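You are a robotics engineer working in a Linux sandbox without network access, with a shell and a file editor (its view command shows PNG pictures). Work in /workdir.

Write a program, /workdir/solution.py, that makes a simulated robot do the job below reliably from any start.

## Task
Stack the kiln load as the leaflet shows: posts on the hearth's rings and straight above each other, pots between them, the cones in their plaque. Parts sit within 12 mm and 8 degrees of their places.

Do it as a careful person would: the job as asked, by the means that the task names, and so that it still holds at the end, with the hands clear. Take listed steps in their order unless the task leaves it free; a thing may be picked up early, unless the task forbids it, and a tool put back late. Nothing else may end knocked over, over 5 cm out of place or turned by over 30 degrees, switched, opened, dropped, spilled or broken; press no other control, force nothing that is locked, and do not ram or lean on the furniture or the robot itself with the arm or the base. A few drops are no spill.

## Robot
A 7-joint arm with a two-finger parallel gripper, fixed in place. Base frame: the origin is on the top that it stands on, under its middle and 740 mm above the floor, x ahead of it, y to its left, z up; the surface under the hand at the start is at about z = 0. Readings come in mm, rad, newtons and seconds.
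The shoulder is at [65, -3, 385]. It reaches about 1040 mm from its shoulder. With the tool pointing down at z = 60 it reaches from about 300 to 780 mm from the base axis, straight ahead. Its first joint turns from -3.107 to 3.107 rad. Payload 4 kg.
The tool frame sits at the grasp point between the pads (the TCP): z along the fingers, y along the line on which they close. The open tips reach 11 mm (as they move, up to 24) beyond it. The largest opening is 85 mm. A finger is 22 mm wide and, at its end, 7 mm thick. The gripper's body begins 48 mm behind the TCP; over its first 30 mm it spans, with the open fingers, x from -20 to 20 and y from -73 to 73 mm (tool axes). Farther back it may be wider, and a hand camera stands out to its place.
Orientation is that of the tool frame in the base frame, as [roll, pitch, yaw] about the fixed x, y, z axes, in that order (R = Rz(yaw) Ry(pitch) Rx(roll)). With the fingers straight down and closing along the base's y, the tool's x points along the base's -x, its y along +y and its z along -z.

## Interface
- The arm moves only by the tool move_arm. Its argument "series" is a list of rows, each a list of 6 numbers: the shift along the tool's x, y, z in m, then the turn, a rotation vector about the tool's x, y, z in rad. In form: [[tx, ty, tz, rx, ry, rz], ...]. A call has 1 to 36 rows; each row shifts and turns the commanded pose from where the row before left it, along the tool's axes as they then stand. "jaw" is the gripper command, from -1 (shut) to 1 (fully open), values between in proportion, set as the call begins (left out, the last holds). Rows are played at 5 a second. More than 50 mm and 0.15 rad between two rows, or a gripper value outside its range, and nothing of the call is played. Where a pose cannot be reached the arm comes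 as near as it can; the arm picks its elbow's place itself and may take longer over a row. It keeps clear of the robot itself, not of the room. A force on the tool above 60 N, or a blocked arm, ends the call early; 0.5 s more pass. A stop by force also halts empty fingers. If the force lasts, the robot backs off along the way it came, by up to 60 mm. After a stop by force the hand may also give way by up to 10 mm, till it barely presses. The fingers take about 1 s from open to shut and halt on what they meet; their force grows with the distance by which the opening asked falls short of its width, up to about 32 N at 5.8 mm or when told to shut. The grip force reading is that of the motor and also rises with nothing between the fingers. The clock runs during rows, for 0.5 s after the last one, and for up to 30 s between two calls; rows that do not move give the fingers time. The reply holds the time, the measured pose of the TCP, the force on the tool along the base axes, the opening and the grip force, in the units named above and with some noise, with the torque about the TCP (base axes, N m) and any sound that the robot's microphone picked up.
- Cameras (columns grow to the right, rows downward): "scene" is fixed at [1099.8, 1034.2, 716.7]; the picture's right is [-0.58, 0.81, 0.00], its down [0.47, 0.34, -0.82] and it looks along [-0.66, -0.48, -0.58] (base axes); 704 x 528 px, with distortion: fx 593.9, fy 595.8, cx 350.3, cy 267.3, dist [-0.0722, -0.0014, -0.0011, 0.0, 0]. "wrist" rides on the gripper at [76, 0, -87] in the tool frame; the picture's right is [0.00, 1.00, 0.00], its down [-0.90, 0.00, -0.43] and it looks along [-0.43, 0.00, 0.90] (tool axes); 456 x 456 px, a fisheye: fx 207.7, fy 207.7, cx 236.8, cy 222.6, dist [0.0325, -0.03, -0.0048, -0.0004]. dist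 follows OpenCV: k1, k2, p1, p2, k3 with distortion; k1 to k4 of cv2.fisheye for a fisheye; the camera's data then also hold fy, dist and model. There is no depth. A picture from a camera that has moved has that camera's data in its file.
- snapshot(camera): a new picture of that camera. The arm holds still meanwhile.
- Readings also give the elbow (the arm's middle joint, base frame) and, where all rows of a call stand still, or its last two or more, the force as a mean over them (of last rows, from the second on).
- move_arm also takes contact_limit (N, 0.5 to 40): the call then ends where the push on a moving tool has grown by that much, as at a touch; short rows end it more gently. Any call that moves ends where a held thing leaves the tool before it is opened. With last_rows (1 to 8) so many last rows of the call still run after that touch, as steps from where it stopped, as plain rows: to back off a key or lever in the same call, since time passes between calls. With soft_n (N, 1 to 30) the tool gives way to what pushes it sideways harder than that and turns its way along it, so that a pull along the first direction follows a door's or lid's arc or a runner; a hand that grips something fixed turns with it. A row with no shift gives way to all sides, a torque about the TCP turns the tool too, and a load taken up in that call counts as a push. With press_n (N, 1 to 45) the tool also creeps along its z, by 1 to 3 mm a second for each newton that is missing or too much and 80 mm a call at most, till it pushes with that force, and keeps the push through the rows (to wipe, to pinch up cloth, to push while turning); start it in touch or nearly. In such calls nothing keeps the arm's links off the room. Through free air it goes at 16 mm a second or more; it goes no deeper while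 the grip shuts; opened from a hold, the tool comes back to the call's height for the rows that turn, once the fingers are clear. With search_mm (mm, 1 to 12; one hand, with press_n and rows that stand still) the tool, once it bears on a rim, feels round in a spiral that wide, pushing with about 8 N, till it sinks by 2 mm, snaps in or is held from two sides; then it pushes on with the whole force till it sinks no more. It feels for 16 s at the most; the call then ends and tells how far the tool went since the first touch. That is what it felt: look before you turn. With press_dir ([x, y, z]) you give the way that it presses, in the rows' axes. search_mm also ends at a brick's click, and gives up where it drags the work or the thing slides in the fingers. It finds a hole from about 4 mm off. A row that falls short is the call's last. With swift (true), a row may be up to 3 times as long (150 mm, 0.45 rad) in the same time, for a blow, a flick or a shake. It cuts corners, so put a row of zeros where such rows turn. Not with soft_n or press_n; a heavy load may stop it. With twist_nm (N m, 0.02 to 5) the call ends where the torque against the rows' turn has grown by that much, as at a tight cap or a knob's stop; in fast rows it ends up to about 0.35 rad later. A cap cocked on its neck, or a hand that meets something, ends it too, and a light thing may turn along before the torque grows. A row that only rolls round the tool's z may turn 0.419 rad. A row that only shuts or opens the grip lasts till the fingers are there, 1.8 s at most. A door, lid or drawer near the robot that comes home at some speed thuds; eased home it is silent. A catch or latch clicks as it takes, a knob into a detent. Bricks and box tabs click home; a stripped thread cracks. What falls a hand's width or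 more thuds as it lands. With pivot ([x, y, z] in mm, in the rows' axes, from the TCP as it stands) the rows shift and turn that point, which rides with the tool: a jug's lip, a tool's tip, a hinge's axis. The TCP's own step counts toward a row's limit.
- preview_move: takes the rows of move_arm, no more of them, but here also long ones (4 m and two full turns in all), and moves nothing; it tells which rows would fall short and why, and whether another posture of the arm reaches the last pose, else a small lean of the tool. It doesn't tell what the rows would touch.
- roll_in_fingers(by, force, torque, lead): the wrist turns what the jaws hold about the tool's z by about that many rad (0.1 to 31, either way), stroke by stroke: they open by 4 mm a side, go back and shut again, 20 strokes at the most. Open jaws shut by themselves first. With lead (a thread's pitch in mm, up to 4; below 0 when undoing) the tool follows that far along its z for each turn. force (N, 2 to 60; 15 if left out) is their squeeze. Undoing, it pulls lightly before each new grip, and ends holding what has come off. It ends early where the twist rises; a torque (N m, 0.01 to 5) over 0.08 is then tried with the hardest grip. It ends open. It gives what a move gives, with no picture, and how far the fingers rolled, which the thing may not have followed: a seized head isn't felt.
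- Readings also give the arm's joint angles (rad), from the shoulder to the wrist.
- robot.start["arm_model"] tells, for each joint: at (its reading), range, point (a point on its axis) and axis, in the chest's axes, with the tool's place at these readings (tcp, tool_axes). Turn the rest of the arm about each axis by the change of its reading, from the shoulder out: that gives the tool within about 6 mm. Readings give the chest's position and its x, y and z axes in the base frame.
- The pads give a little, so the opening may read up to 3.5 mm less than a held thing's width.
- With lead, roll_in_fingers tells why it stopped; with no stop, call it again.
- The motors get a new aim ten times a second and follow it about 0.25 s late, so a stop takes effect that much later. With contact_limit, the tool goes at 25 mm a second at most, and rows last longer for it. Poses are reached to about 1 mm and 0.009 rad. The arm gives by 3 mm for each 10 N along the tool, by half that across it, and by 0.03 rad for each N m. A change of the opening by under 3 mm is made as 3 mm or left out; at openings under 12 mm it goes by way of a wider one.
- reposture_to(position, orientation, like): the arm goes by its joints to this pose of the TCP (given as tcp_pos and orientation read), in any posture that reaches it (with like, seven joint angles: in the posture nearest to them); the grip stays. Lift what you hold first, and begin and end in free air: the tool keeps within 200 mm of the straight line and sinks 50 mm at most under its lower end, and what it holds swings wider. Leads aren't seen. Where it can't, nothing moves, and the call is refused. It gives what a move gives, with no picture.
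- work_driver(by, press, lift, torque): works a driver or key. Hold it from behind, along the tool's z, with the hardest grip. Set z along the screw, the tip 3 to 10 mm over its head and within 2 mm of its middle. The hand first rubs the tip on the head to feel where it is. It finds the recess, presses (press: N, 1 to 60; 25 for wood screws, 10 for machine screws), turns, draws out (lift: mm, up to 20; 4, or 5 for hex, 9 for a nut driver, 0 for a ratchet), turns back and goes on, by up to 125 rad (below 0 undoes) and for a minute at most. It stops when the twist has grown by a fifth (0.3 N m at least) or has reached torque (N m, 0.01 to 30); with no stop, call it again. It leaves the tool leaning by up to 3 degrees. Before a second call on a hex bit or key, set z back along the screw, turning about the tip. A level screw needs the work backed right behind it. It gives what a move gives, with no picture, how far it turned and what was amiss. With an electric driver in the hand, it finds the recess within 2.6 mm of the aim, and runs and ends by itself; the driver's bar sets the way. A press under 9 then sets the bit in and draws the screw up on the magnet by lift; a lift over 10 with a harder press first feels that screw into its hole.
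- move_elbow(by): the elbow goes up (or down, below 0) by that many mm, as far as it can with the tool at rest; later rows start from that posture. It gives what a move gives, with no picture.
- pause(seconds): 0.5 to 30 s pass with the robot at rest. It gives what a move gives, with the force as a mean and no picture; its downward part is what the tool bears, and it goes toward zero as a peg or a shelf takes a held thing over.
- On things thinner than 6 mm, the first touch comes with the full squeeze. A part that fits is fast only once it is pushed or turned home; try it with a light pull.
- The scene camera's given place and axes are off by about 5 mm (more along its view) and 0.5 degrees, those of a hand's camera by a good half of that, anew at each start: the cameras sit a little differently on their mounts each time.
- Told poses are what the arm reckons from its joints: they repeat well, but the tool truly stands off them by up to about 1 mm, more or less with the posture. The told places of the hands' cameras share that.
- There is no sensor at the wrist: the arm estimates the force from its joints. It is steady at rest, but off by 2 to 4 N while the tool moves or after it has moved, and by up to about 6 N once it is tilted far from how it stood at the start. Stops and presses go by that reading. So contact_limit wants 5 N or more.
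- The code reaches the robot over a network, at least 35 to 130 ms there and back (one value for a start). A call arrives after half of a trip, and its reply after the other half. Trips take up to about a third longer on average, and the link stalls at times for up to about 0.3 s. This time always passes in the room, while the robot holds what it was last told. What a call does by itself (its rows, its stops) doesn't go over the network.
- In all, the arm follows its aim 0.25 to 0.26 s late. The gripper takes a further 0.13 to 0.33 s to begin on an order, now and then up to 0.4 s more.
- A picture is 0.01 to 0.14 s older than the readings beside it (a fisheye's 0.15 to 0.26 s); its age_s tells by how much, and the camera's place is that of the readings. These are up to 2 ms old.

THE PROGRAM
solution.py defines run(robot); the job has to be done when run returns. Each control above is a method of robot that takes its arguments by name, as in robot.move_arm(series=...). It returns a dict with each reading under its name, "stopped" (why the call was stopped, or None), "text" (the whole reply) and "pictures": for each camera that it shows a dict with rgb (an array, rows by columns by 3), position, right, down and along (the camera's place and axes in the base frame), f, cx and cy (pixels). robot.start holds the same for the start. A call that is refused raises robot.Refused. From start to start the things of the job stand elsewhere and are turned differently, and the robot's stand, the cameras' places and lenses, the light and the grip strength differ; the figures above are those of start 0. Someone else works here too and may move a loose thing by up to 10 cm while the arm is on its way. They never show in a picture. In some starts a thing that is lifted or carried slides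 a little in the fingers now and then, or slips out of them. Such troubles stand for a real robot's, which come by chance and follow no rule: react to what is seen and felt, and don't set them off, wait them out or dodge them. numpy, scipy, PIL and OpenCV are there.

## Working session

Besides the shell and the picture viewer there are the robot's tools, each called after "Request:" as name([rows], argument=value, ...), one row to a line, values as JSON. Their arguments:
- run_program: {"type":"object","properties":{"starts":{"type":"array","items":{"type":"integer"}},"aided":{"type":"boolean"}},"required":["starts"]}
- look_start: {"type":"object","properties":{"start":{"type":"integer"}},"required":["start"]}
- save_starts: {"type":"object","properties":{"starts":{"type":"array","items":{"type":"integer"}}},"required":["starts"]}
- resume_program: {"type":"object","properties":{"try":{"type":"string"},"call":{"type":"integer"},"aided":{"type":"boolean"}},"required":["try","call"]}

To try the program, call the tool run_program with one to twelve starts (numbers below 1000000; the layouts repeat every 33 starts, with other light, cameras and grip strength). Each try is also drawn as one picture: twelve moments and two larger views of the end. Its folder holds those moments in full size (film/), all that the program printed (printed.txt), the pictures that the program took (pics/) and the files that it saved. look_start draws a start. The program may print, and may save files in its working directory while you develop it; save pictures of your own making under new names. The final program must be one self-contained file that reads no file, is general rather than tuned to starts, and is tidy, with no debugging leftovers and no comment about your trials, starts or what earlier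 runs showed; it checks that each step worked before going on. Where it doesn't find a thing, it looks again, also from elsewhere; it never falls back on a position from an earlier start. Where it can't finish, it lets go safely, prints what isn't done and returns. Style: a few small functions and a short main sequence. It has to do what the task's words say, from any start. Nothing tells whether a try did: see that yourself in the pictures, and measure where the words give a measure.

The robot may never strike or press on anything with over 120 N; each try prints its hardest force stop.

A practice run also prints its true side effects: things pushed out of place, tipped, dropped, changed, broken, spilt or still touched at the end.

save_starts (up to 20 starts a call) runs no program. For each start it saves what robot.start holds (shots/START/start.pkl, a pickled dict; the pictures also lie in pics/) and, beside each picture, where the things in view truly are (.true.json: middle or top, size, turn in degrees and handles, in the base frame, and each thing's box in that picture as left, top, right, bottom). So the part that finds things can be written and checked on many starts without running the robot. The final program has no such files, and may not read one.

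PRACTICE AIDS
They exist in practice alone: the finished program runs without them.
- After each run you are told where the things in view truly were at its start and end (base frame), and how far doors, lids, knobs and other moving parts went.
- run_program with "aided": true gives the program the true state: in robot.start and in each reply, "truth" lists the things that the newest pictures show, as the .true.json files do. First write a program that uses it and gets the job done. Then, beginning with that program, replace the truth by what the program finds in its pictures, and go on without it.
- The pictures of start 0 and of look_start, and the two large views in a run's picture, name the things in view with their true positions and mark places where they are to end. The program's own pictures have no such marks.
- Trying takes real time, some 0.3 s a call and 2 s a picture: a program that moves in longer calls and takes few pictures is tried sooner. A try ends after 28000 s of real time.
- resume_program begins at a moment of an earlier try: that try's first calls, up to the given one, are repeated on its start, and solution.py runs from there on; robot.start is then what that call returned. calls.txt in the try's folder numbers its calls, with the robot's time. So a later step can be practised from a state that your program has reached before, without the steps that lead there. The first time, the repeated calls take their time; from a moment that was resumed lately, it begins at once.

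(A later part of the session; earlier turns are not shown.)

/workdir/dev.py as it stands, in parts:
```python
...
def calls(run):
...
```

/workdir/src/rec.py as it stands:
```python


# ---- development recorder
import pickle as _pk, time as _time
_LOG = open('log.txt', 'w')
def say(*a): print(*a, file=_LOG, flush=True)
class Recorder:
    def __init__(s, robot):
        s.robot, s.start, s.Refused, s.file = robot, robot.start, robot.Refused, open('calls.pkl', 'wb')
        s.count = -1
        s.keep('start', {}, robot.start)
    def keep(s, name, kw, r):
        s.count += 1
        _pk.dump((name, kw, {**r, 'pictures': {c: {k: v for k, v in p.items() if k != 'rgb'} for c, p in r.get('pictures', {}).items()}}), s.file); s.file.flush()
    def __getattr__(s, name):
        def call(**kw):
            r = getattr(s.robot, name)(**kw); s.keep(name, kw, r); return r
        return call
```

Request:
run_program(starts=[0])

```text
start 0: the program crashed; ended at 434 s after 271 calls; force stops 0; side effects: kiln shelf is still touched; picture: runs/012_start0/film.png
truly, at the start (base frame, mm): tall kiln post middle [598.0, 325.0, 42.0], turned -180.0 degrees; sake cup middle [745.0, 252.0, 23.0], turned -97.0 degrees; tall kiln post middle [598.0, 400.0, 42.0], turned -180.0 degrees; sake cup middle [668.0, 368.0, 35.0], turned -172.0 degrees; tall kiln post middle [598.0, 475.0, 42.0], turned -180.0 degrees; sake cup middle [663.0, 489.0, 35.0], turned -180.0 degrees; round kiln shelf middle [800.0, 380.0, 56.0], turned -180.0 degrees; short kiln post middle [302.0, 325.0, 32.0], turned 180.0 degrees; sauce dish middle [208.0, 313.0, 26.0], turned -96.0 degrees; short kiln post middle [302.0, 400.0, 32.0], turned 180.0 degrees; sauce dish middle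 [210.0, 486.0, 26.0], turned -26.0 degrees; short kiln post middle [302.0, 475.0, 32.0], turned -180.0 degrees; sauce dish middle [82.0, 601.0, 26.0], turned 149.0 degrees; round kiln shelf middle [100.0, 380.0, 56.0], turned -180.0 degrees; bud vase middle [706.0, 574.0, 43.0], turned -104.0 degrees; bud vase middle [610.0, 591.0, 43.0], turned 169.0 degrees
truly, at the end (base frame, mm): tall kiln post middle [507.0, 434.0, 78.0], turned -173.0 degrees; sake cup middle [495.0, 374.0, 71.0], turned -81.0 degrees; tall kiln post middle [392.0, 434.0, 78.0], turned -179.0 degrees; sake cup middle [449.0, 453.0, 71.0], turned 180.0 degrees; round kiln shelf middle [451.0, 399.0, 112.0], turned -169.0 degrees; short kiln post middle [392.0, 432.0, 136.0], turned 152.0 degrees; sauce dish middle [404.0, 373.0, 130.0], turned -107.0 degrees; short kiln post middle [507.0, 432.0, 136.0], turned 164.0 degrees; sauce dish middle [450.0, 452.0, 130.0], turned -40.0 degrees; short kiln post middle [449.0, 332.0, 136.0], turned 162.0 degrees; sauce dish middle [494.0, 373.0, 130.0], turned 111.0 degrees; round kiln shelf middle [400.0, 204.0, 308.0], turned -39.0 degrees; bud vase middle [706.0, 574.0, 43.0], turned -104.0 degrees; bud vase middle [610.0, 591.0, 43.0], turned 169.0 degrees; cone plaque middle [290.0, 576.0, 20.0], turned 77.0 degrees; yellow witness cone middle [65.0, 543.0, 42.0], turned -180.0 degrees
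Traceback (most recent call last):
  File "solution.py", line 555, in swing
    self.reading = self.robot.reposture_to(position=pose[:3, 3].tolist(), orientation=angles.tolist(),
                   ~~~~~~~~~~~~~~~~~~~~~~~^^^^^^^^^^^^^^^^^^^^^^^^^^^^^^^^^^^^^^^^^^^^^^^^^^^^^^^^^^^^
  File "solution.py", line 898, in call
    r = getattr(s.robot, name)(**kw); s.keep(name, kw, r); return r
Refused: it found no way there; nothing moved

During handling of the above exception, another exception occurred:

Traceback (most recent call last):
  File "solution.py", line 878, in run
    set_down(bench, move)
    ~~~~~~~~^^^^^^^^^^^^^
  File "solution.py", line 846, in set_down
    bench.travel(shift(z=ABOVE) @ move.goal @ hold.carrying, carried=thing)
    ~~~~~~~~~~~~^^^^^^^^^^^^^^^^^^^^^^^^^^^^^^^^^^^^^^^^^^^^^^^^^^^^^^^^^^^
  File "solution.py", line 764, in travel
    arm.swing(posture)
    ~~~~~~~~~^^^^^^^^^
  File "solution.py", line 558, in swing
    raise Trouble(str(refusal))
<run_path>.Trouble: it found no way there; nothing moved
```

```bash
cd /workdir; grep -v picture runs/012*/log.txt | tail -n +41 | cut -c1-200
```

```text
hearth [448.56 399.49  12.  ] 0.017273503465579713 camera [-1.75  3.48 -0.89] [ 2.72 -3.2   0.31] [-0.05 -0.02]
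STEP tall post [448.58 332.99  48.  ]
   options 6217 [0, 0, 0]
   from [596.48 399.24  12.  ] tilt 0 0 width 26
   refit tall post [-0.01 -0.2   0.  ] 0.0 [0.93 0.9  1.  ] [596.47 399.03  12.  ]
   grip 26.0 31.9 [2.3, 0.9, 0.8] [-0.34 -0.2   0.48]
   lifted 26.0 [1.14, 1.57, -1.21]
   in hand 25.6 [-3.51 -0.03  4.27] [ 0.19  2.37 -0.01] [0.7  0.97 0.49] [0.82 0.97 0.51]
   touch [ 0.12  0.21 -0.38] [0.3, 0.9, 0.2] stopped in row 7: the force on the tool changed by as much as was asked; the commanded pose now lies on the row's line, as far along as the tool got
   refit tall post [0.21 1.16 0.  ] 0.0 [0.77 0.93 1.  ] [448.79 334.15  48.  ]
STEP tall post [506.14 432.76  48.  ]
   options 3920 [0, 0, 1]
   from [596.4  324.69  12.  ] tilt 0 0 width 26
   refit tall post [ 0.61 -0.4   0.  ] 0.0 [0.89 0.91 1.  ] [597.01 324.28  12.  ]
   grip 25.6 31.7 [0.7, 1.1, 0.6] [-0.23  0.16  0.48]
   lifted 25.6 [0.09, 1.09, -1.83]
   in hand 25.6 [-1.3  -0.11  0.97] [ 0.11 -0.48  0.01] [0.77 0.97 0.48] [0.82 0.97 0.48]
   touch [ 0.26 -0.26 -0.58] [1.7, 1.2, 0.2] stopped in row 8: the force on the tool changed by as much as was asked; the commanded pose now lies on the row's line, as far along as the tool got
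   refit tall post [-0.34  0.15  0.  ] 0.0 [0.83 0.88 1.  ] [505.8  432.91  48.  ]
STEP tall post [390.96 432.72  48.  ]
   options 1590 [2, 3, 3]
   from [596.49 474.1   12.  ] tilt 15 15 width 26
   refit tall post [ 0.3  -0.35  0.  ] 0.0 [0.93 0.81 1.  ] [596.79 473.75  12.  ]
   grip 25.6 31.9 [-0.2, 0.7, 0.1] [-0.03  0.13  0.12]
   lifted 25.6 [0.17, 0.43, -1.32]
   in hand 25.6 [-0.55 -0.34  1.26] [ 0.15 -0.55  0.05] [0.91 0.96 0.44] [0.94 0.96 0.44]
   touch [-0.18 -0.13 -0.22] [0.6, 0.8, 1.2] stopped in row 7: the force on the tool changed by as much as was asked; the commanded pose now lies on the row's line, as far along as the tool got
   refit tall post [-0.73  0.51  0.  ] 0.0 [0.79 0.83 1.  ] [390.23 433.23  48.  ]
STEP cup [448.54 452.03  48.  ]
   options 1976 [3, 3, 3]
   from [661.25 488.17  12.  ] tilt 15 15 width 48
   refit cup [0.46 0.11 0.  ] 0.0 [0.98 0.94 1.  ] [661.71 488.28  12.  ]
   grip 47.6 31.6 [0.4, 0.5, 1.8] [ 0.24 -0.31 -0.43]
   lifted 47.6 [0.19, 1.67, -0.41]
   in hand 47.6 [-2.45  0.39  2.51] [0.17 1.41 0.04] [0.83 0.93 0.65] [0.95 0.94 0.68]
   touch [ 0.02 -0.03  0.48] [0.5, 0.6, -0.1] stopped in row 6: the force on the tool changed by as much as was asked; the commanded pose now lies on the row's line, as far along as the tool got
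   refit cup [-0.41 -0.25  0.  ] 0.0 [0.96 0.94 1.  ] [448.13 451.78  48.  ]
STEP cup [403.07 373.21  48.  ]
   options 1653 [5, 5, 5]
   from [666.68 367.56  12.  ] tilt 15 15 width 48
   refit cup [-0.48  0.03  0.  ] 0.0 [0.98 0.96 1.  ] [666.21 367.59  12.  ]
   grip 46.4 31.1 [0.8, 1.8, -0.1] [0.35 0.04 0.22]
   lifted 46.4 [0.37, 2.1, -1.23]
   in hand 46.4 [-1.05  1.08  1.85] [0.26 1.66 0.03] [0.86 0.93 0.62] [0.94 0.93 0.65]
   touch [ 0.03 -0.47 -0.02] [1.2, 0.9, 0.9] stopped in row 6: the force on the tool changed by as much as was asked; the commanded pose now lies on the row's line, as far along as the tool got
   refit cup [-0.54 -1.09  0.  ] 0.0 [0.97 0.93 1.  ] [402.52 372.13  48.  ]
STEP cup [494.06 373.24  48.  ]
   options 336 [60, 60, 61]
   from [743.06 251.78   0.  ] tilt 15 15 width 48
   refit cup [ 0.42 -0.39  0.  ] 0.0 [0.97 0.98 1.  ] [743.47 251.39   0.  ]
   grip 47.2 31.6 [1.0, 1.3, 0.1] [ 0.22 -0.03 -0.13]
   lifted 47.2 [0.92, 2.33, -1.15]
   in hand 47.2 [-1.6   0.29  1.95] [0.21 1.16 0.04] [0.91 0.93 0.63] [0.95 0.93 0.66]
   touch [0.1  0.46 0.38] [0.5, 0.7, 1.3] stopped in row 7: the force on the tool changed by as much as was asked; the commanded pose now lies on the row's line, as far along as the tool got
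   refit cup [-0.23  0.24  0.  ] 0.0 [0.96 0.96 1.  ] [493.83 373.47  48.  ]
STEP shelf [448.56 399.49 108.  ]
   options 1044 [223, 223, 223]
   from [797.96 379.7   52.  ] tilt 62 86 width 8
   refit shelf [-0.44  0.94  0.  ] 0.0 [0.8  0.88 0.9 ] [797.52 380.65  52.  ]
   grip 19.2 31.7 [-2.9, -0.4, 3.9] [-0.37 -4.92 -1.19]
   lifted 8.1 [1.43, 0.38, -3.12]
   in hand 8.1 [-0.26  0.1   0.69] [-0.3   0.13  0.41] [0.88 0.8  0.59] [0.93 0.82 0.61]
   touch [ 0.16  0.17 -4.63] [-0.8, 0.5, 0.5] None
   refit shelf [-2.27  0.27  0.  ] 0.0 [0.76 0.91 0.78] [446.28 399.77 108.  ]
STEP short post [448.58 332.99 116.  ]
   options 5121 [1, 1, 1]
   from [300.8  474.07  12.  ] tilt 0 0 width 26
   refit short post [-0.34  1.01  0.  ] 0.0 [0.96 0.82 1.  ] [300.46 475.07  12.  ]
   grip 25.6 31.2 [1.5, 1.3, -0.4] [-0.36 -0.04  0.08]
   lifted 25.6 [1.37, 0.59, -0.51]
   in hand 25.6 [-1.45  0.96  1.95] [-0.29 -0.77 -0.03] [0.84 0.81 0.44] [0.91 0.8  0.46]
   touch [ 0.12  0.61 -0.08] [1.8, 0.7, 1.5] stopped in row 7: the force on the tool changed by as much as was asked; the commanded pose now lies on the row's line, as far along as the tool got
   refit short post [-1.59 -0.8   0.  ] 0.0 [0.92 0.8  1.  ] [446.99 332.19 116.  ]
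STEP short post [506.14 432.76 116.  ]
   options 2879 [1, 2, 2]
   from [300.99 399.21  12.  ] tilt 0 0 width 26
   refit short post [-0.73  0.41  0.  ] 0.0 [0.96 0.81 1.  ] [300.26 399.62  12.  ]
   grip 26.0 32.0 [1.1, 0.8, 0.8] [-0.1  -0.02 -0.32]
   lifted 26.0 [0.63, 0.28, -1.25]
   in hand 26.0 [-1.48  0.94  1.28] [-0.04 -0.87 -0.03] [0.81 0.81 0.44] [0.89 0.8  0.44]
   touch [0.36 0.14 0.32] [1.1, 0.0, 0.2] stopped in row 7: the force on the tool changed by as much as was asked; the commanded pose now lies on the row's line, as far along as the tool got
   refit short post [-0.52 -0.75  0.  ] 0.0 [0.92 0.84 1.  ] [505.62 432.01 116.  ]
STEP short post [390.96 432.72 116.  ]
   options 1711 [4, 5, 5]
   from [300.99 324.37  12.  ] tilt 15 15 width 26
   refit short post [-0.56  0.55  0.  ] 0.0 [0.96 0.84 1.  ] [300.43 324.93  12.  ]
   grip 26.0 31.4 [0.6, 0.8, -0.1] [-0.2   0.1  -0.62]
   lifted 26.0 [1.19, 1.74, -1.39]
   in hand 26.0 [-1.1   1.12  2.31] [-0.1  -0.31 -0.05] [0.8  0.77 0.43] [0.94 0.78 0.44]
   touch [-0.01 -0.22  0.25] [1.6, 1.4, 1.1] stopped in row 6: the force on the tool changed by as much as was asked; the commanded pose now lies on the row's line, as far along as the tool got
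   refit short post [-0.99 -1.21  0.  ] 0.0 [0.92 0.86 1.  ] [389.96 431.51 116.  ]
STEP dish [448.54 452.03 116.  ]
   options 4140 [18, 19, 19]
   from [209.36 484.85  12.  ] tilt 0 0 width 49
   refit dish [-0.35  0.23  0.  ] 0.0 [0.98 0.98 1.  ] [209.02 485.08  12.  ]
   grip 48.8 31.5 [0.0, 0.9, 0.6] [ 0.1   0.06 -0.12]
   lifted 48.8 [1.78, 1.94, -1.0]
   in hand 48.8 [-1.47  0.81  1.99] [-0.02 -0.98 -0.04] [0.92 0.95 0.67] [0.94 0.96 0.71]
   touch [0.26 0.27 0.02] [0.5, 0.2, 0.7] stopped in row 7: the force on the tool changed by as much as was asked; the commanded pose now lies on the row's line, as far along as the tool got
   refit dish [-0.23 -0.29  0.  ] 0.0 [0.97 0.99 1.  ] [448.31 451.74 116.  ]
STEP dish [403.07 373.21 116.  ]
   options 2496 [51, 51, 52]
   from [207.27 312.71  12.  ] tilt 0 0 width 49
   refit dish [-0.12 -0.36  0.  ] 0.0 [0.98 0.99 1.  ] [207.16 312.35  12.  ]
   grip 48.4 31.3 [1.0, 1.5, -0.3] [ 0.22  0.19 -0.02]
   lifted 48.4 [0.61, 1.31, -1.6]
   in hand 48.4 [-1.17  0.93  1.43] [-0.11 -0.97 -0.04] [0.91 0.95 0.67] [0.95 0.96 0.69]
   touch [0.33 0.09 0.02] [1.8, 1.2, 1.2] stopped in row 7: the force on the tool changed by as much as was asked; the commanded pose now lies on the row's line, as far along as the tool got
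   refit dish [ 0.02 -0.6   0.  ] 0.0 [0.97 0.99 1.  ] [403.09 372.61 116.  ]
STEP dish [494.06 373.24 116.  ]
   options 1476 [58, 58, 58]
   from [ 81.7  599.22  12.  ] tilt 0 0 width 49
   refit dish [-0.24  1.    0.  ] 0.0 [0.96 0.97 1.  ] [ 81.46 600.23  12.  ]
   grip 48.8 31.6 [1.0, 0.8, -0.4] [ 0.58 -0.08 -0.32]
   lifted 48.8 [1.95, 0.66, -1.02]
   in hand 48.8 [-1.36  0.19  1.51] [-0.14 -1.42 -0.02] [0.96 0.96 0.68] [0.96 0.96 0.68]
   touch [0.64 0.26 0.22] [1.1, 0.7, 0.1] stopped in row 7: the force on the tool changed by as much as was asked; the commanded pose now lies on the row's line, as far along as the tool got
   refit dish [-0.59 -0.43  0.  ] 0.0 [0.96 0.98 1.  ] [493.47 372.8  116.  ]
STEP shelf [448.56 399.49 156.  ]
   options 450 [275, 275, 275]
route 1
   from [ 99.37 379.2   52.  ] tilt 62 86 width 8
   refit shelf [-0.68  2.21  0.  ] 0.0 [0.87 0.89 0.89] [ 98.7  381.41  52.  ]
   grip 20.8 31.6 [2.1, 0.7, 7.4] [-0.19  3.21 -1.  ]
   lifted 8.1 [0.55, 3.39, 0.8]
route 1
```

```bash
cd /workdir && python3 - <<'E'
from dev import *
cs=calls('012_start0'); print(len(cs))
for i,(n,kw,r) in list(enumerate(cs))[-12:]:
    if 'tcp_pos' in r: print(i,n,r['clock'],r['tcp_pos'],np.array(r['joint angles']),np.array(kw.get('like',[])),r['gripper_width'])
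E
tail -3 runs/012_start0/calls.txt
```

```text
271
259 reposture_to 413.6 [350.7, 354.0, 208.1] [ 0.62  0.87 -0.01  1.36 -0.38  1.38 -1.1 ] [ 0.63  0.87  0.    1.36 -0.39  1.39 -1.09] 61.6
260 reposture_to 416.5 [207.2, 335.4, 144.5] [ 0.52  1.06  0.    1.77 -0.82  1.29 -1.82] [ 0.52  1.06  0.    1.78 -0.82  1.28 -1.82] 61.6
261 move_arm 417.7 [206.6, 335.1, 121.7] [ 0.52  1.12  0.    1.76 -0.82  1.26 -1.79] [] 39.6
263 move_arm 419.6 [193.6, 342.0, 69.2] [ 0.54  1.24 -0.02  1.72 -0.86  1.19 -1.74] [] 39.6
264 move_arm 421.7 [173.4, 350.6, 58.2] [ 0.56  1.26 -0.04  1.75 -0.9   1.13 -1.71] [] 39.6
265 move_arm 423.1 [173.1, 351.0, 61.3] [ 0.55  1.27 -0.04  1.74 -0.89  1.16 -1.71] [] 20.8
266 move_arm 425.1 [172.3, 351.3, 118.0] [ 0.56  1.12 -0.04  1.82 -0.88  1.19 -1.77] [] 8.1
267 move_arm 427.2 [174.1, 350.5, 239.2] [ 0.57  0.82 -0.03  1.88 -0.84  1.33 -1.96] [] 8.1
268 reposture_to 429.6 [194.5, 315.1, 248.0] [ 0.89  0.85 -0.01  1.46 -0.29  1.65 -1.7 ] [ 0.9   0.85 -0.01  1.46 -0.29  1.65 -1.7 ] 8.1
269 reposture_to 431.9 [271.6, 362.8, 326.7] [ 1.22  0.88  0.01  1.04  0.26  1.96 -1.45] [ 1.22  0.88  0.    1.05  0.26  1.96 -1.45] 8.1
270 reposture_to 434.3 [356.8, 272.2, 328.1] [ 1.33  0.93  0.03  1.49  0.81  1.82 -1.55] [ 1.32  0.93  0.    1.49  0.82  1.84 -1.57] 8.1
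268 429.6 s reposture_to
269 431.9 s reposture_to
270 434.3 s reposture_to
```

View /workdir/runs/012_start0/film.png

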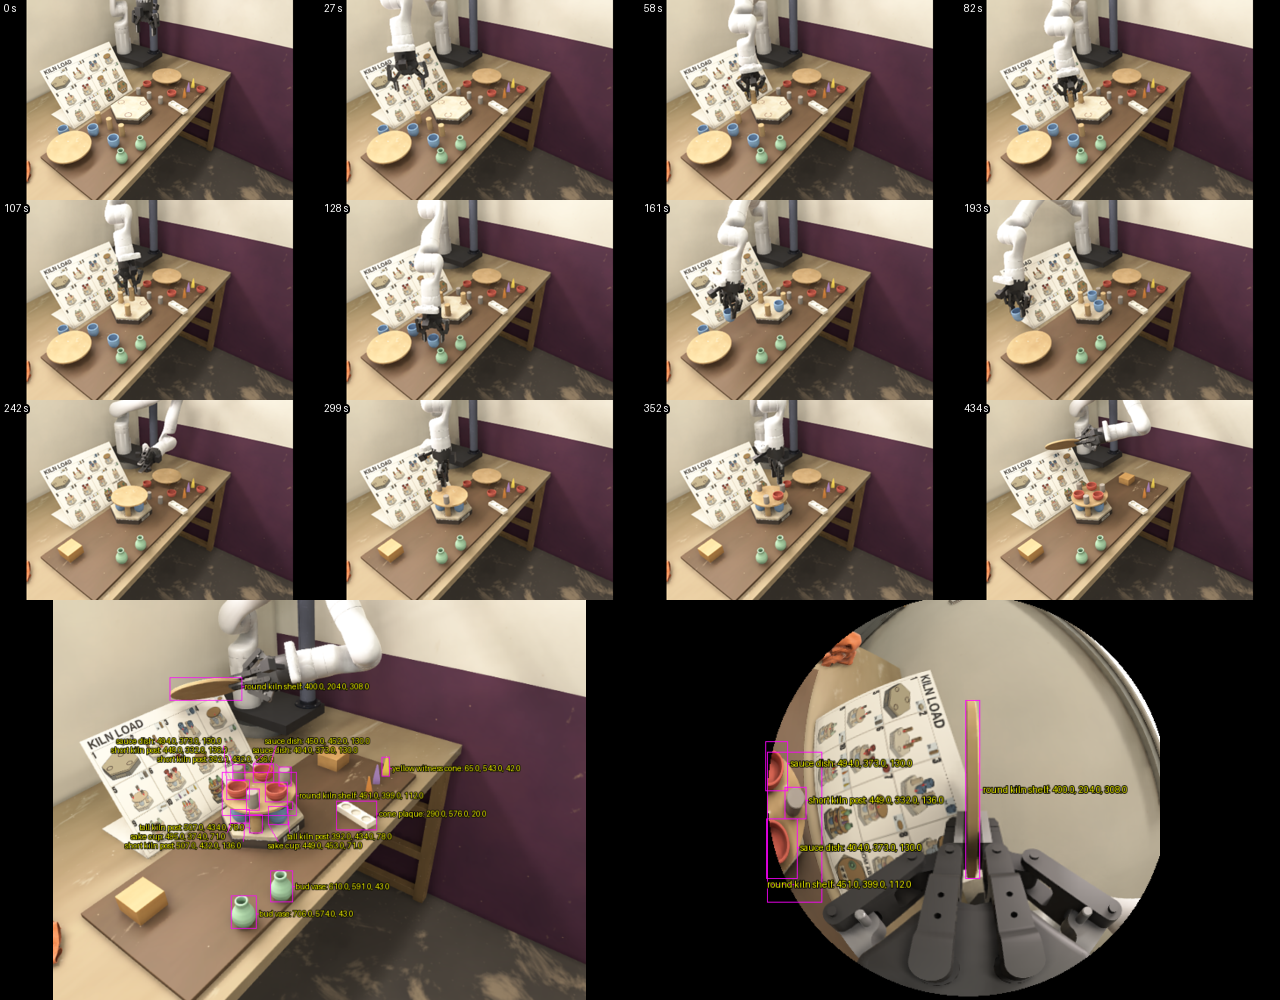

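```bash
cd /workdir && cat build.sh && cat src/a_geom.py src/b_parts.py src/d_arm.py
```

```text
#!/bin/bash
# kiln.py: for offline work; solution.py: with the recorder, or without the DEV lines if "final" is given
cat src/[a-z]_*.py src/devsay.py > kiln.py
if [ "$1" = final ]; then cat src/[a-z]_*.py | grep -v '# DEV$' > solution.py; else cat src/[a-z]_*.py src/rec.py > solution.py; fi
"""Stacks the kiln load as the leaflet shows. Lengths are in mm; poses are 4 x 4 matrices in the base frame."""
from dataclasses import dataclass
from itertools import product

import cv2
import numpy as np
from numpy.linalg import inv, norm
from scipy.spatial.transform import Rotation


# ---------------------------------------------------------------- poses

def shift(x=0.0, y=0.0, z=0.0):
    pose = np.eye(4)
    pose[:3, 3] = x, y, z
    return pose


def spin(vector):
    pose = np.eye(4)
    pose[:3, :3] = cv2.Rodrigues(np.array(vector, float))[0]
    return pose


def turn(axis, degrees):
    return spin(np.eye(3)["xyz".index(axis)] * np.radians(degrees))


def turned(pose, rotation):
    """The pose turned on the spot, about the base's axes."""
    return shift(*pose[:3, 3]) @ rotation @ shift(*-pose[:3, 3]) @ pose


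def rotvec(pose):
    return Rotation.from_matrix(pose[:3, :3]).as_rotvec()


def apply(pose, points):
    return np.asarray(points, float) @ pose[:3, :3].T + pose[:3, 3]


def unit(vectors):
    return vectors / (norm(vectors, axis=-1, keepdims=True) + 1e-12)


def aim(heading, tilt=0.0, roll=0.0):
    """The tool pointing down, its fingers tipped by tilt toward the heading, where its camera is."""
    return turn("z", heading) @ turn("y", -tilt) @ turn("x", 180) @ turn("z", roll)


def bearing(vector):
    return np.degrees(np.arctan2(vector[1], vector[0]))


def lean(pose):
    return np.degrees(np.arccos(np.clip(pose[2, 2], -1, 1)))



def apart(a, b):
    """How far two poses differ; a degree counts as 1.5 mm."""
    return max(norm(a[:3, 3] - b[:3, 3]), 1.5 * np.degrees(norm(rotvec(inv(a) @ b))))

# ---------------------------------------------------------------- the parts

BOARD = 12.0            # top of the board that the parts stand on
BOARD_TINT = 0.23, -0.21


def lathe(*profile, sides=32, start=0.0):
    """Rings of corners, from the bottom up, for a profile of (radius, height)."""
    angles = np.radians(start + np.arange(sides) * 360 / sides)
    return np.array([np.c_[r * np.cos(angles), r * np.sin(angles), np.full(sides, z)] for r, z in profile])


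def box(length, width, height):
    return lathe((0.5 ** 0.5, 0), (0.5 ** 0.5, 1), sides=4, start=45) * [length, width, height]


@dataclass(eq=False)
class Kind:
    """A part's shape, with its origin under its middle and its front toward +y."""
    name: str
    count: int
    rings: np.ndarray
    tint: tuple             # log(red / green), log(blue / green)
    repeat: float = 0.0     # the turn after which it looks the same; 0 if it is round
    mouth: float = 0.0      # a pot's inner radius
    marks: tuple = ()       # circles on its top
    tilts: tuple = ()       # how it may come to rest other than upright

    @property
    def height(self):
        return self.rings[-1, 0, 2]

    @property
    def radius(self):
        return norm(self.rings[..., :2], axis=-1).max()

    @property
    def rim(self):
        return lathe((self.mouth, self.height))[0] if self.mouth else self.rings[-1]


POST_PLACES = [apply(turn("z", angle), (66.5, 0, 0)) for angle in (-90, 30, 150)]
SOCKETS = [(x, 0, 0) for x in (35.7, 0, -35.7)]
CONE_SHAPE = lathe((11.7, 0), (11.7, 16), (3, 60), sides=3, start=90)

HEARTH = Kind("hearth", 1, lathe((103.5, 0), (103.5, 36), sides=6), (0.05, -0.13), 120,
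              marks=[lathe((17, 36))[0] + place for place in POST_PLACES])
LEAFLET = Kind("leaflet", 1, box(420, 2, 297), (0.03, -0.06))
TALL = Kind("tall post", 3, lathe((13, 0), (13, 60)), (0.25, -0.38), tilts=(90,))
SHORT = Kind("short post", 3, lathe((13, 0), (13, 40)), (0.09, -0.08), tilts=(90,))
CUP = Kind("cup", 3, lathe((15, 0), (18.8, 6), (22.2, 14), (23.8, 24), (24, 35), (23.7, 46)), (-0.18, 0.23),
           mouth=20, tilts=(30, 85))
DISH = Kind("dish", 3, lathe((15, 0), (19, 4), (23.1, 10), (24.5, 18), (24.7, 28)), (0.73, -0.16),
            mouth=21, tilts=(35, 80))
VASE = Kind("vase", 2, lathe((13.5, 0), (18, 6), (21.7, 14), (22.3, 22), (21.5, 30), (18.2, 38), (13.6, 46),
                             (12.4, 54), (12.7, 62)), (-0.18, -0.2), mouth=9, tilts=(95,))
SHELF = Kind("shelf", 2, lathe((87.5, 0), (87.5, 8), sides=64), (0.19, -0.34))
PLAQUE = Kind("plaque", 1, box(108, 34, 16), (0.05, -0.1), 180,
              marks=[lathe((12.5, 16))[0] + socket for socket in SOCKETS])
YELLOW = Kind("yellow cone", 1, CONE_SHAPE, (0.16, -0.75), 120, tilts=(101,))
ORANGE = Kind("orange cone", 1, CONE_SHAPE, (0.5, -0.65), 120, tilts=(101,))
PURPLE = Kind("purple cone", 1, CONE_SHAPE, (0.26, 0.33), 120, tilts=(101,))
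CONES = [YELLOW, ORANGE, PURPLE]
PARTS = [SHELF, CUP, DISH, VASE, *CONES, PLAQUE, TALL, SHORT]


@dataclass(eq=False)
class Thing:
    kind: Kind
    pose: np.ndarray

    @property
    def middle(self):
        return apply(self.pose, (0, 0, self.kind.height / 2))

    @property
    def corners(self):
        return apply(self.pose, self.kind.rings.reshape(-1, 3))

    def distance(self, points):
        """How far the points are outside the thing."""
        local, rings, half = apply(inv(self.pose), points), self.kind.rings, self.kind.height / 2
        if rings.shape[1] == 4:
            across = (np.abs(local[..., :2]) - rings[0, 0, :2]).max(-1)
        else:
            radius = np.interp(local[..., 2], rings[:, 0, 2], norm(rings[:, 0, :2], axis=1))
            across = np.hypot(local[..., 0], local[..., 1]) - radius
        along = np.abs(local[..., 2] - half) - half
        return np.hypot(np.maximum(across, 0), np.maximum(along, 0)) + np.minimum(np.maximum(across, along), 0)


def fixture(rings, pose):
    return Thing(Kind("fixture", 1, rings, (0, 0)), pose)


ROBOT_STAND = [fixture(box(220, 354, 36), shift(13, 40, 65)), fixture(lathe((29, 0), (29, 1200)), shift(-50, 173, 0)),
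               fixture(lathe((55, 0), (55, 440)), shift(60, 0, 0))]
TABLE = fixture(box(4000, 4000, 100), shift(z=-100))


def kiln_load(hearth):
    """The leaflet's steps: each part at its place."""
    def layer(post, pot, level):
        return ([(post, x, y, level) for x, y, _ in POST_PLACES] + [(pot, -0.79 * x, -0.79 * y, level) for x, y, _ in POST_PLACES]
                + [(SHELF, 0, 0, level + post.height)])

    places = layer(TALL, CUP, 36) + layer(SHORT, DISH, 104)
    places += [(VASE, 44.5, -27.5, 152), (VASE, -44.5, -27.5, 152), (PLAQUE, 0, 43, 152)]
    places += [(cone, x, 43, 160) for cone, (x, _, _) in zip(CONES, SOCKETS)]
    return [Thing(kind, hearth.pose @ shift(*place)) for kind, *place in places]


# ---------------------------------------------------------------- the hand

def tip_reach(opening):
    """How far the finger tips stand out beyond the TCP."""
    return np.sqrt(57.2 ** 2 - (opening / 2 - 5.3) ** 2) - 33.1


def hand_balls(opening):
    """The hand and wrist as balls (x, y, z, radius) in the tool frame."""
    y, z = opening / 2, tip_reach(opening)
    corner = (55 + y / 5, -77 - y / 4)
    rods = [((y + 3.5, z - 3.5), (y + 3.5, z - 34), 7.5, 3.7), ((y + 8, z - 42), (y + 25, z - 51), 6, 7.5),
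            ((y + 7.5, z - 44), (13, -77), 13, 6.5), ((y + 25, z - 51), corner, 6, 8), (corner, (30, -86), 6, 10)]
    balls = [(x, side * b, c, radius) for start, end, half, radius in rods for b, c in np.linspace(start, end, 5)
             for x in (-half, 0, half) for side in (1, -1)]
    balls += [(a, b, -73, 15) for a, b in product((-18, 18), (-14, 0, 14))] + [(0, b, -92, 30) for b in (-14, 14)]
    balls += [(0, 0, c, 39) for c in range(-115, -320, -24)]
    balls += [(58, b, -158, 21) for b in (-24, 0, 24)] + [(82, 0, -99, 21), (-48, 0, -102, 22)]
    return np.array(balls)



# ---------------------------------------------------------------- the arm

class Trouble(Exception):
    """A step did not work out."""


def through(poses, step):
    """Poses a row apart on straight lines through the given ones, without the first."""
    found = []
    for a, b in zip(poses, poses[1:]):
        way, about = b[:3, 3] - a[:3, 3], rotvec(b @ inv(a))
        count = int(max(norm(way), norm(about) / 0.003) / step) + 1
        found += [shift(*part * way) @ turned(a, spin(part * about)) for part in np.arange(1, count + 1) / count]
    return found


class Arm:
    """Moves the arm, and relates its joint angles to the tool's pose."""

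    def __init__(self, robot):
        self.robot, self.reading, model = robot, robot.start, robot.start["arm_model"]
        points = np.add([*model["point"], model["tcp"]], robot.start["chest position"])
        self.shoulder, self.lengths = np.r_[points[0, :2], points[1, 2]], norm(np.diff(points[1::2], axis=0), axis=1)
        self.limits = np.array(model["range"])
        self.limits[0, 1] = 1.83        # beyond this the upper arm meets the pole on its stand
        self.pose = self.measured

    @property
    def measured(self):
        return shift(*self.reading["tcp_pos"]) @ spin(Rotation.from_euler("xyz", self.reading["orientation"]).as_rotvec())

    @property
    def joints(self):
        return np.array(self.reading["joint angles"])

    @property
    def width(self):
        return self.reading["gripper_width"]

    def slack(self, joints):
        return np.minimum(joints - self.limits[:, 0], self.limits[:, 1] - joints).min(-1)

    def forward(self, joints):
        """The tool's poses, the elbow's and the wrist's places for rows of joint angles."""
        upper = Rotation.from_euler("ZYZ", joints[:, :3] * [1, 1, -1])
        fore = upper * Rotation.from_rotvec(joints[:, 3:4] * [0, 1, 0])
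        hand = fore * Rotation.from_euler("ZYZ", joints[:, 4:] * [-1, 1, -1] + [0, 0, np.pi])
        links = [link.apply([0, 0, length]) for link, length in zip((upper, fore, hand), self.lengths)]
        elbow, wrist, tool = self.shoulder + np.cumsum(links, axis=0)
        poses = np.tile(np.eye(4), (len(joints), 1, 1))
        poses[:, :3, :3], poses[:, :3, 3] = hand.as_matrix(), tool
        return poses, elbow, wrist

    def postures(self, poses, twist=0.0):
        """Joint angles for tool poses: the elbow up but away from the pole, the fifth joint near twist."""
        a, b, c = self.lengths
        x, y, z = (wrist := poses[:, :3, 3] - c * poses[:, :3, 2] - self.shoulder).T
        elbow = np.arccos(np.clip((x * x + y * y + z * z - a * a - b * b) / (2 * a * b), -1, 1))
        pitch = np.arctan2(np.hypot(x, y), z) - np.arctan2(b * np.sin(elbow), a + b * np.cos(elbow))
        swivel = Rotation.from_rotvec(unit(wrist) * 1.6 * np.maximum(np.arctan2(y, x) - 1.66, 0)[:, None])
        arm = np.c_[np.arctan2(y, x), pitch, 0 * x]
        upper = swivel * Rotation.from_euler("ZYZ", arm)
        arm = np.where(swivel.magnitude()[:, None] > 0, upper.as_euler("ZYZ") * [1, 1, -1], arm)
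        fore = upper * Rotation.from_rotvec(elbow[:, None] * [0, 1, 0])
        fifth, sixth, seventh = (fore.inv() * Rotation.from_matrix(poses[:, :3, :3])).as_euler("ZYZ").T
        flip = np.cos(fifth + twist) < 0
        fifth, seventh = (np.angle(np.exp(1j * (np.pi * flip - angle))) for angle in (fifth, seventh - np.pi))
        return np.c_[arm, elbow, fifth, np.where(flip, -sixth, sixth), seventh]

    def play(self, poses, opening=None, **options):
        """Runs through the poses and comes to rest; tells why it was stopped, if it was."""
        steps = [inv(a) @ b for a, b in zip([self.pose] + poses, poses)]
        rows = [np.r_[step[:3, 3] / 1000, rotvec(step)].tolist() for step in steps] + [[0.0] * 6] * (1 + bool(poses))
        if opening is not None:
            options["jaw"] = min(opening / 42.5 - 1, 1.0)
        for first in range(0, len(rows), 36):
            self.reading = self.robot.move_arm(series=rows[first:first + 36], **options)
            if self.reading["stopped"]:
                self.pose = self.measured
                return self.reading["stopped"]
        self.pose = ([self.pose] + poses)[-1]

    def confirm(self, stopped):
        if stopped or apart(self.pose, self.measured) > 8:
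            self.pose = self.measured
            raise Trouble(stopped or "the arm fell short")

    def go(self, *goals, step=40.0, **options):
        """Goes straight through the goals."""
        self.confirm(self.play(through([self.pose, *goals], step), **options))

    def swing(self, posture):
        """Goes straight by the joints to the posture, in short stretches."""
        count = int(np.abs(posture - self.joints)[:6].max() / 0.7) + 1
        for joints in np.linspace(self.joints, posture, count + 1)[1:]:
            pose = self.forward(joints[None])[0][0]
            angles = Rotation.from_matrix(pose[:3, :3]).as_euler("xyz")
            try:
                self.reading = self.robot.reposture_to(position=pose[:3, 3].tolist(), orientation=angles.tolist(),
                                                       like=joints.tolist())
            except self.robot.Refused as refusal:
                raise Trouble(str(refusal))
            self.pose = pose
            self.confirm(self.reading["stopped"])
```

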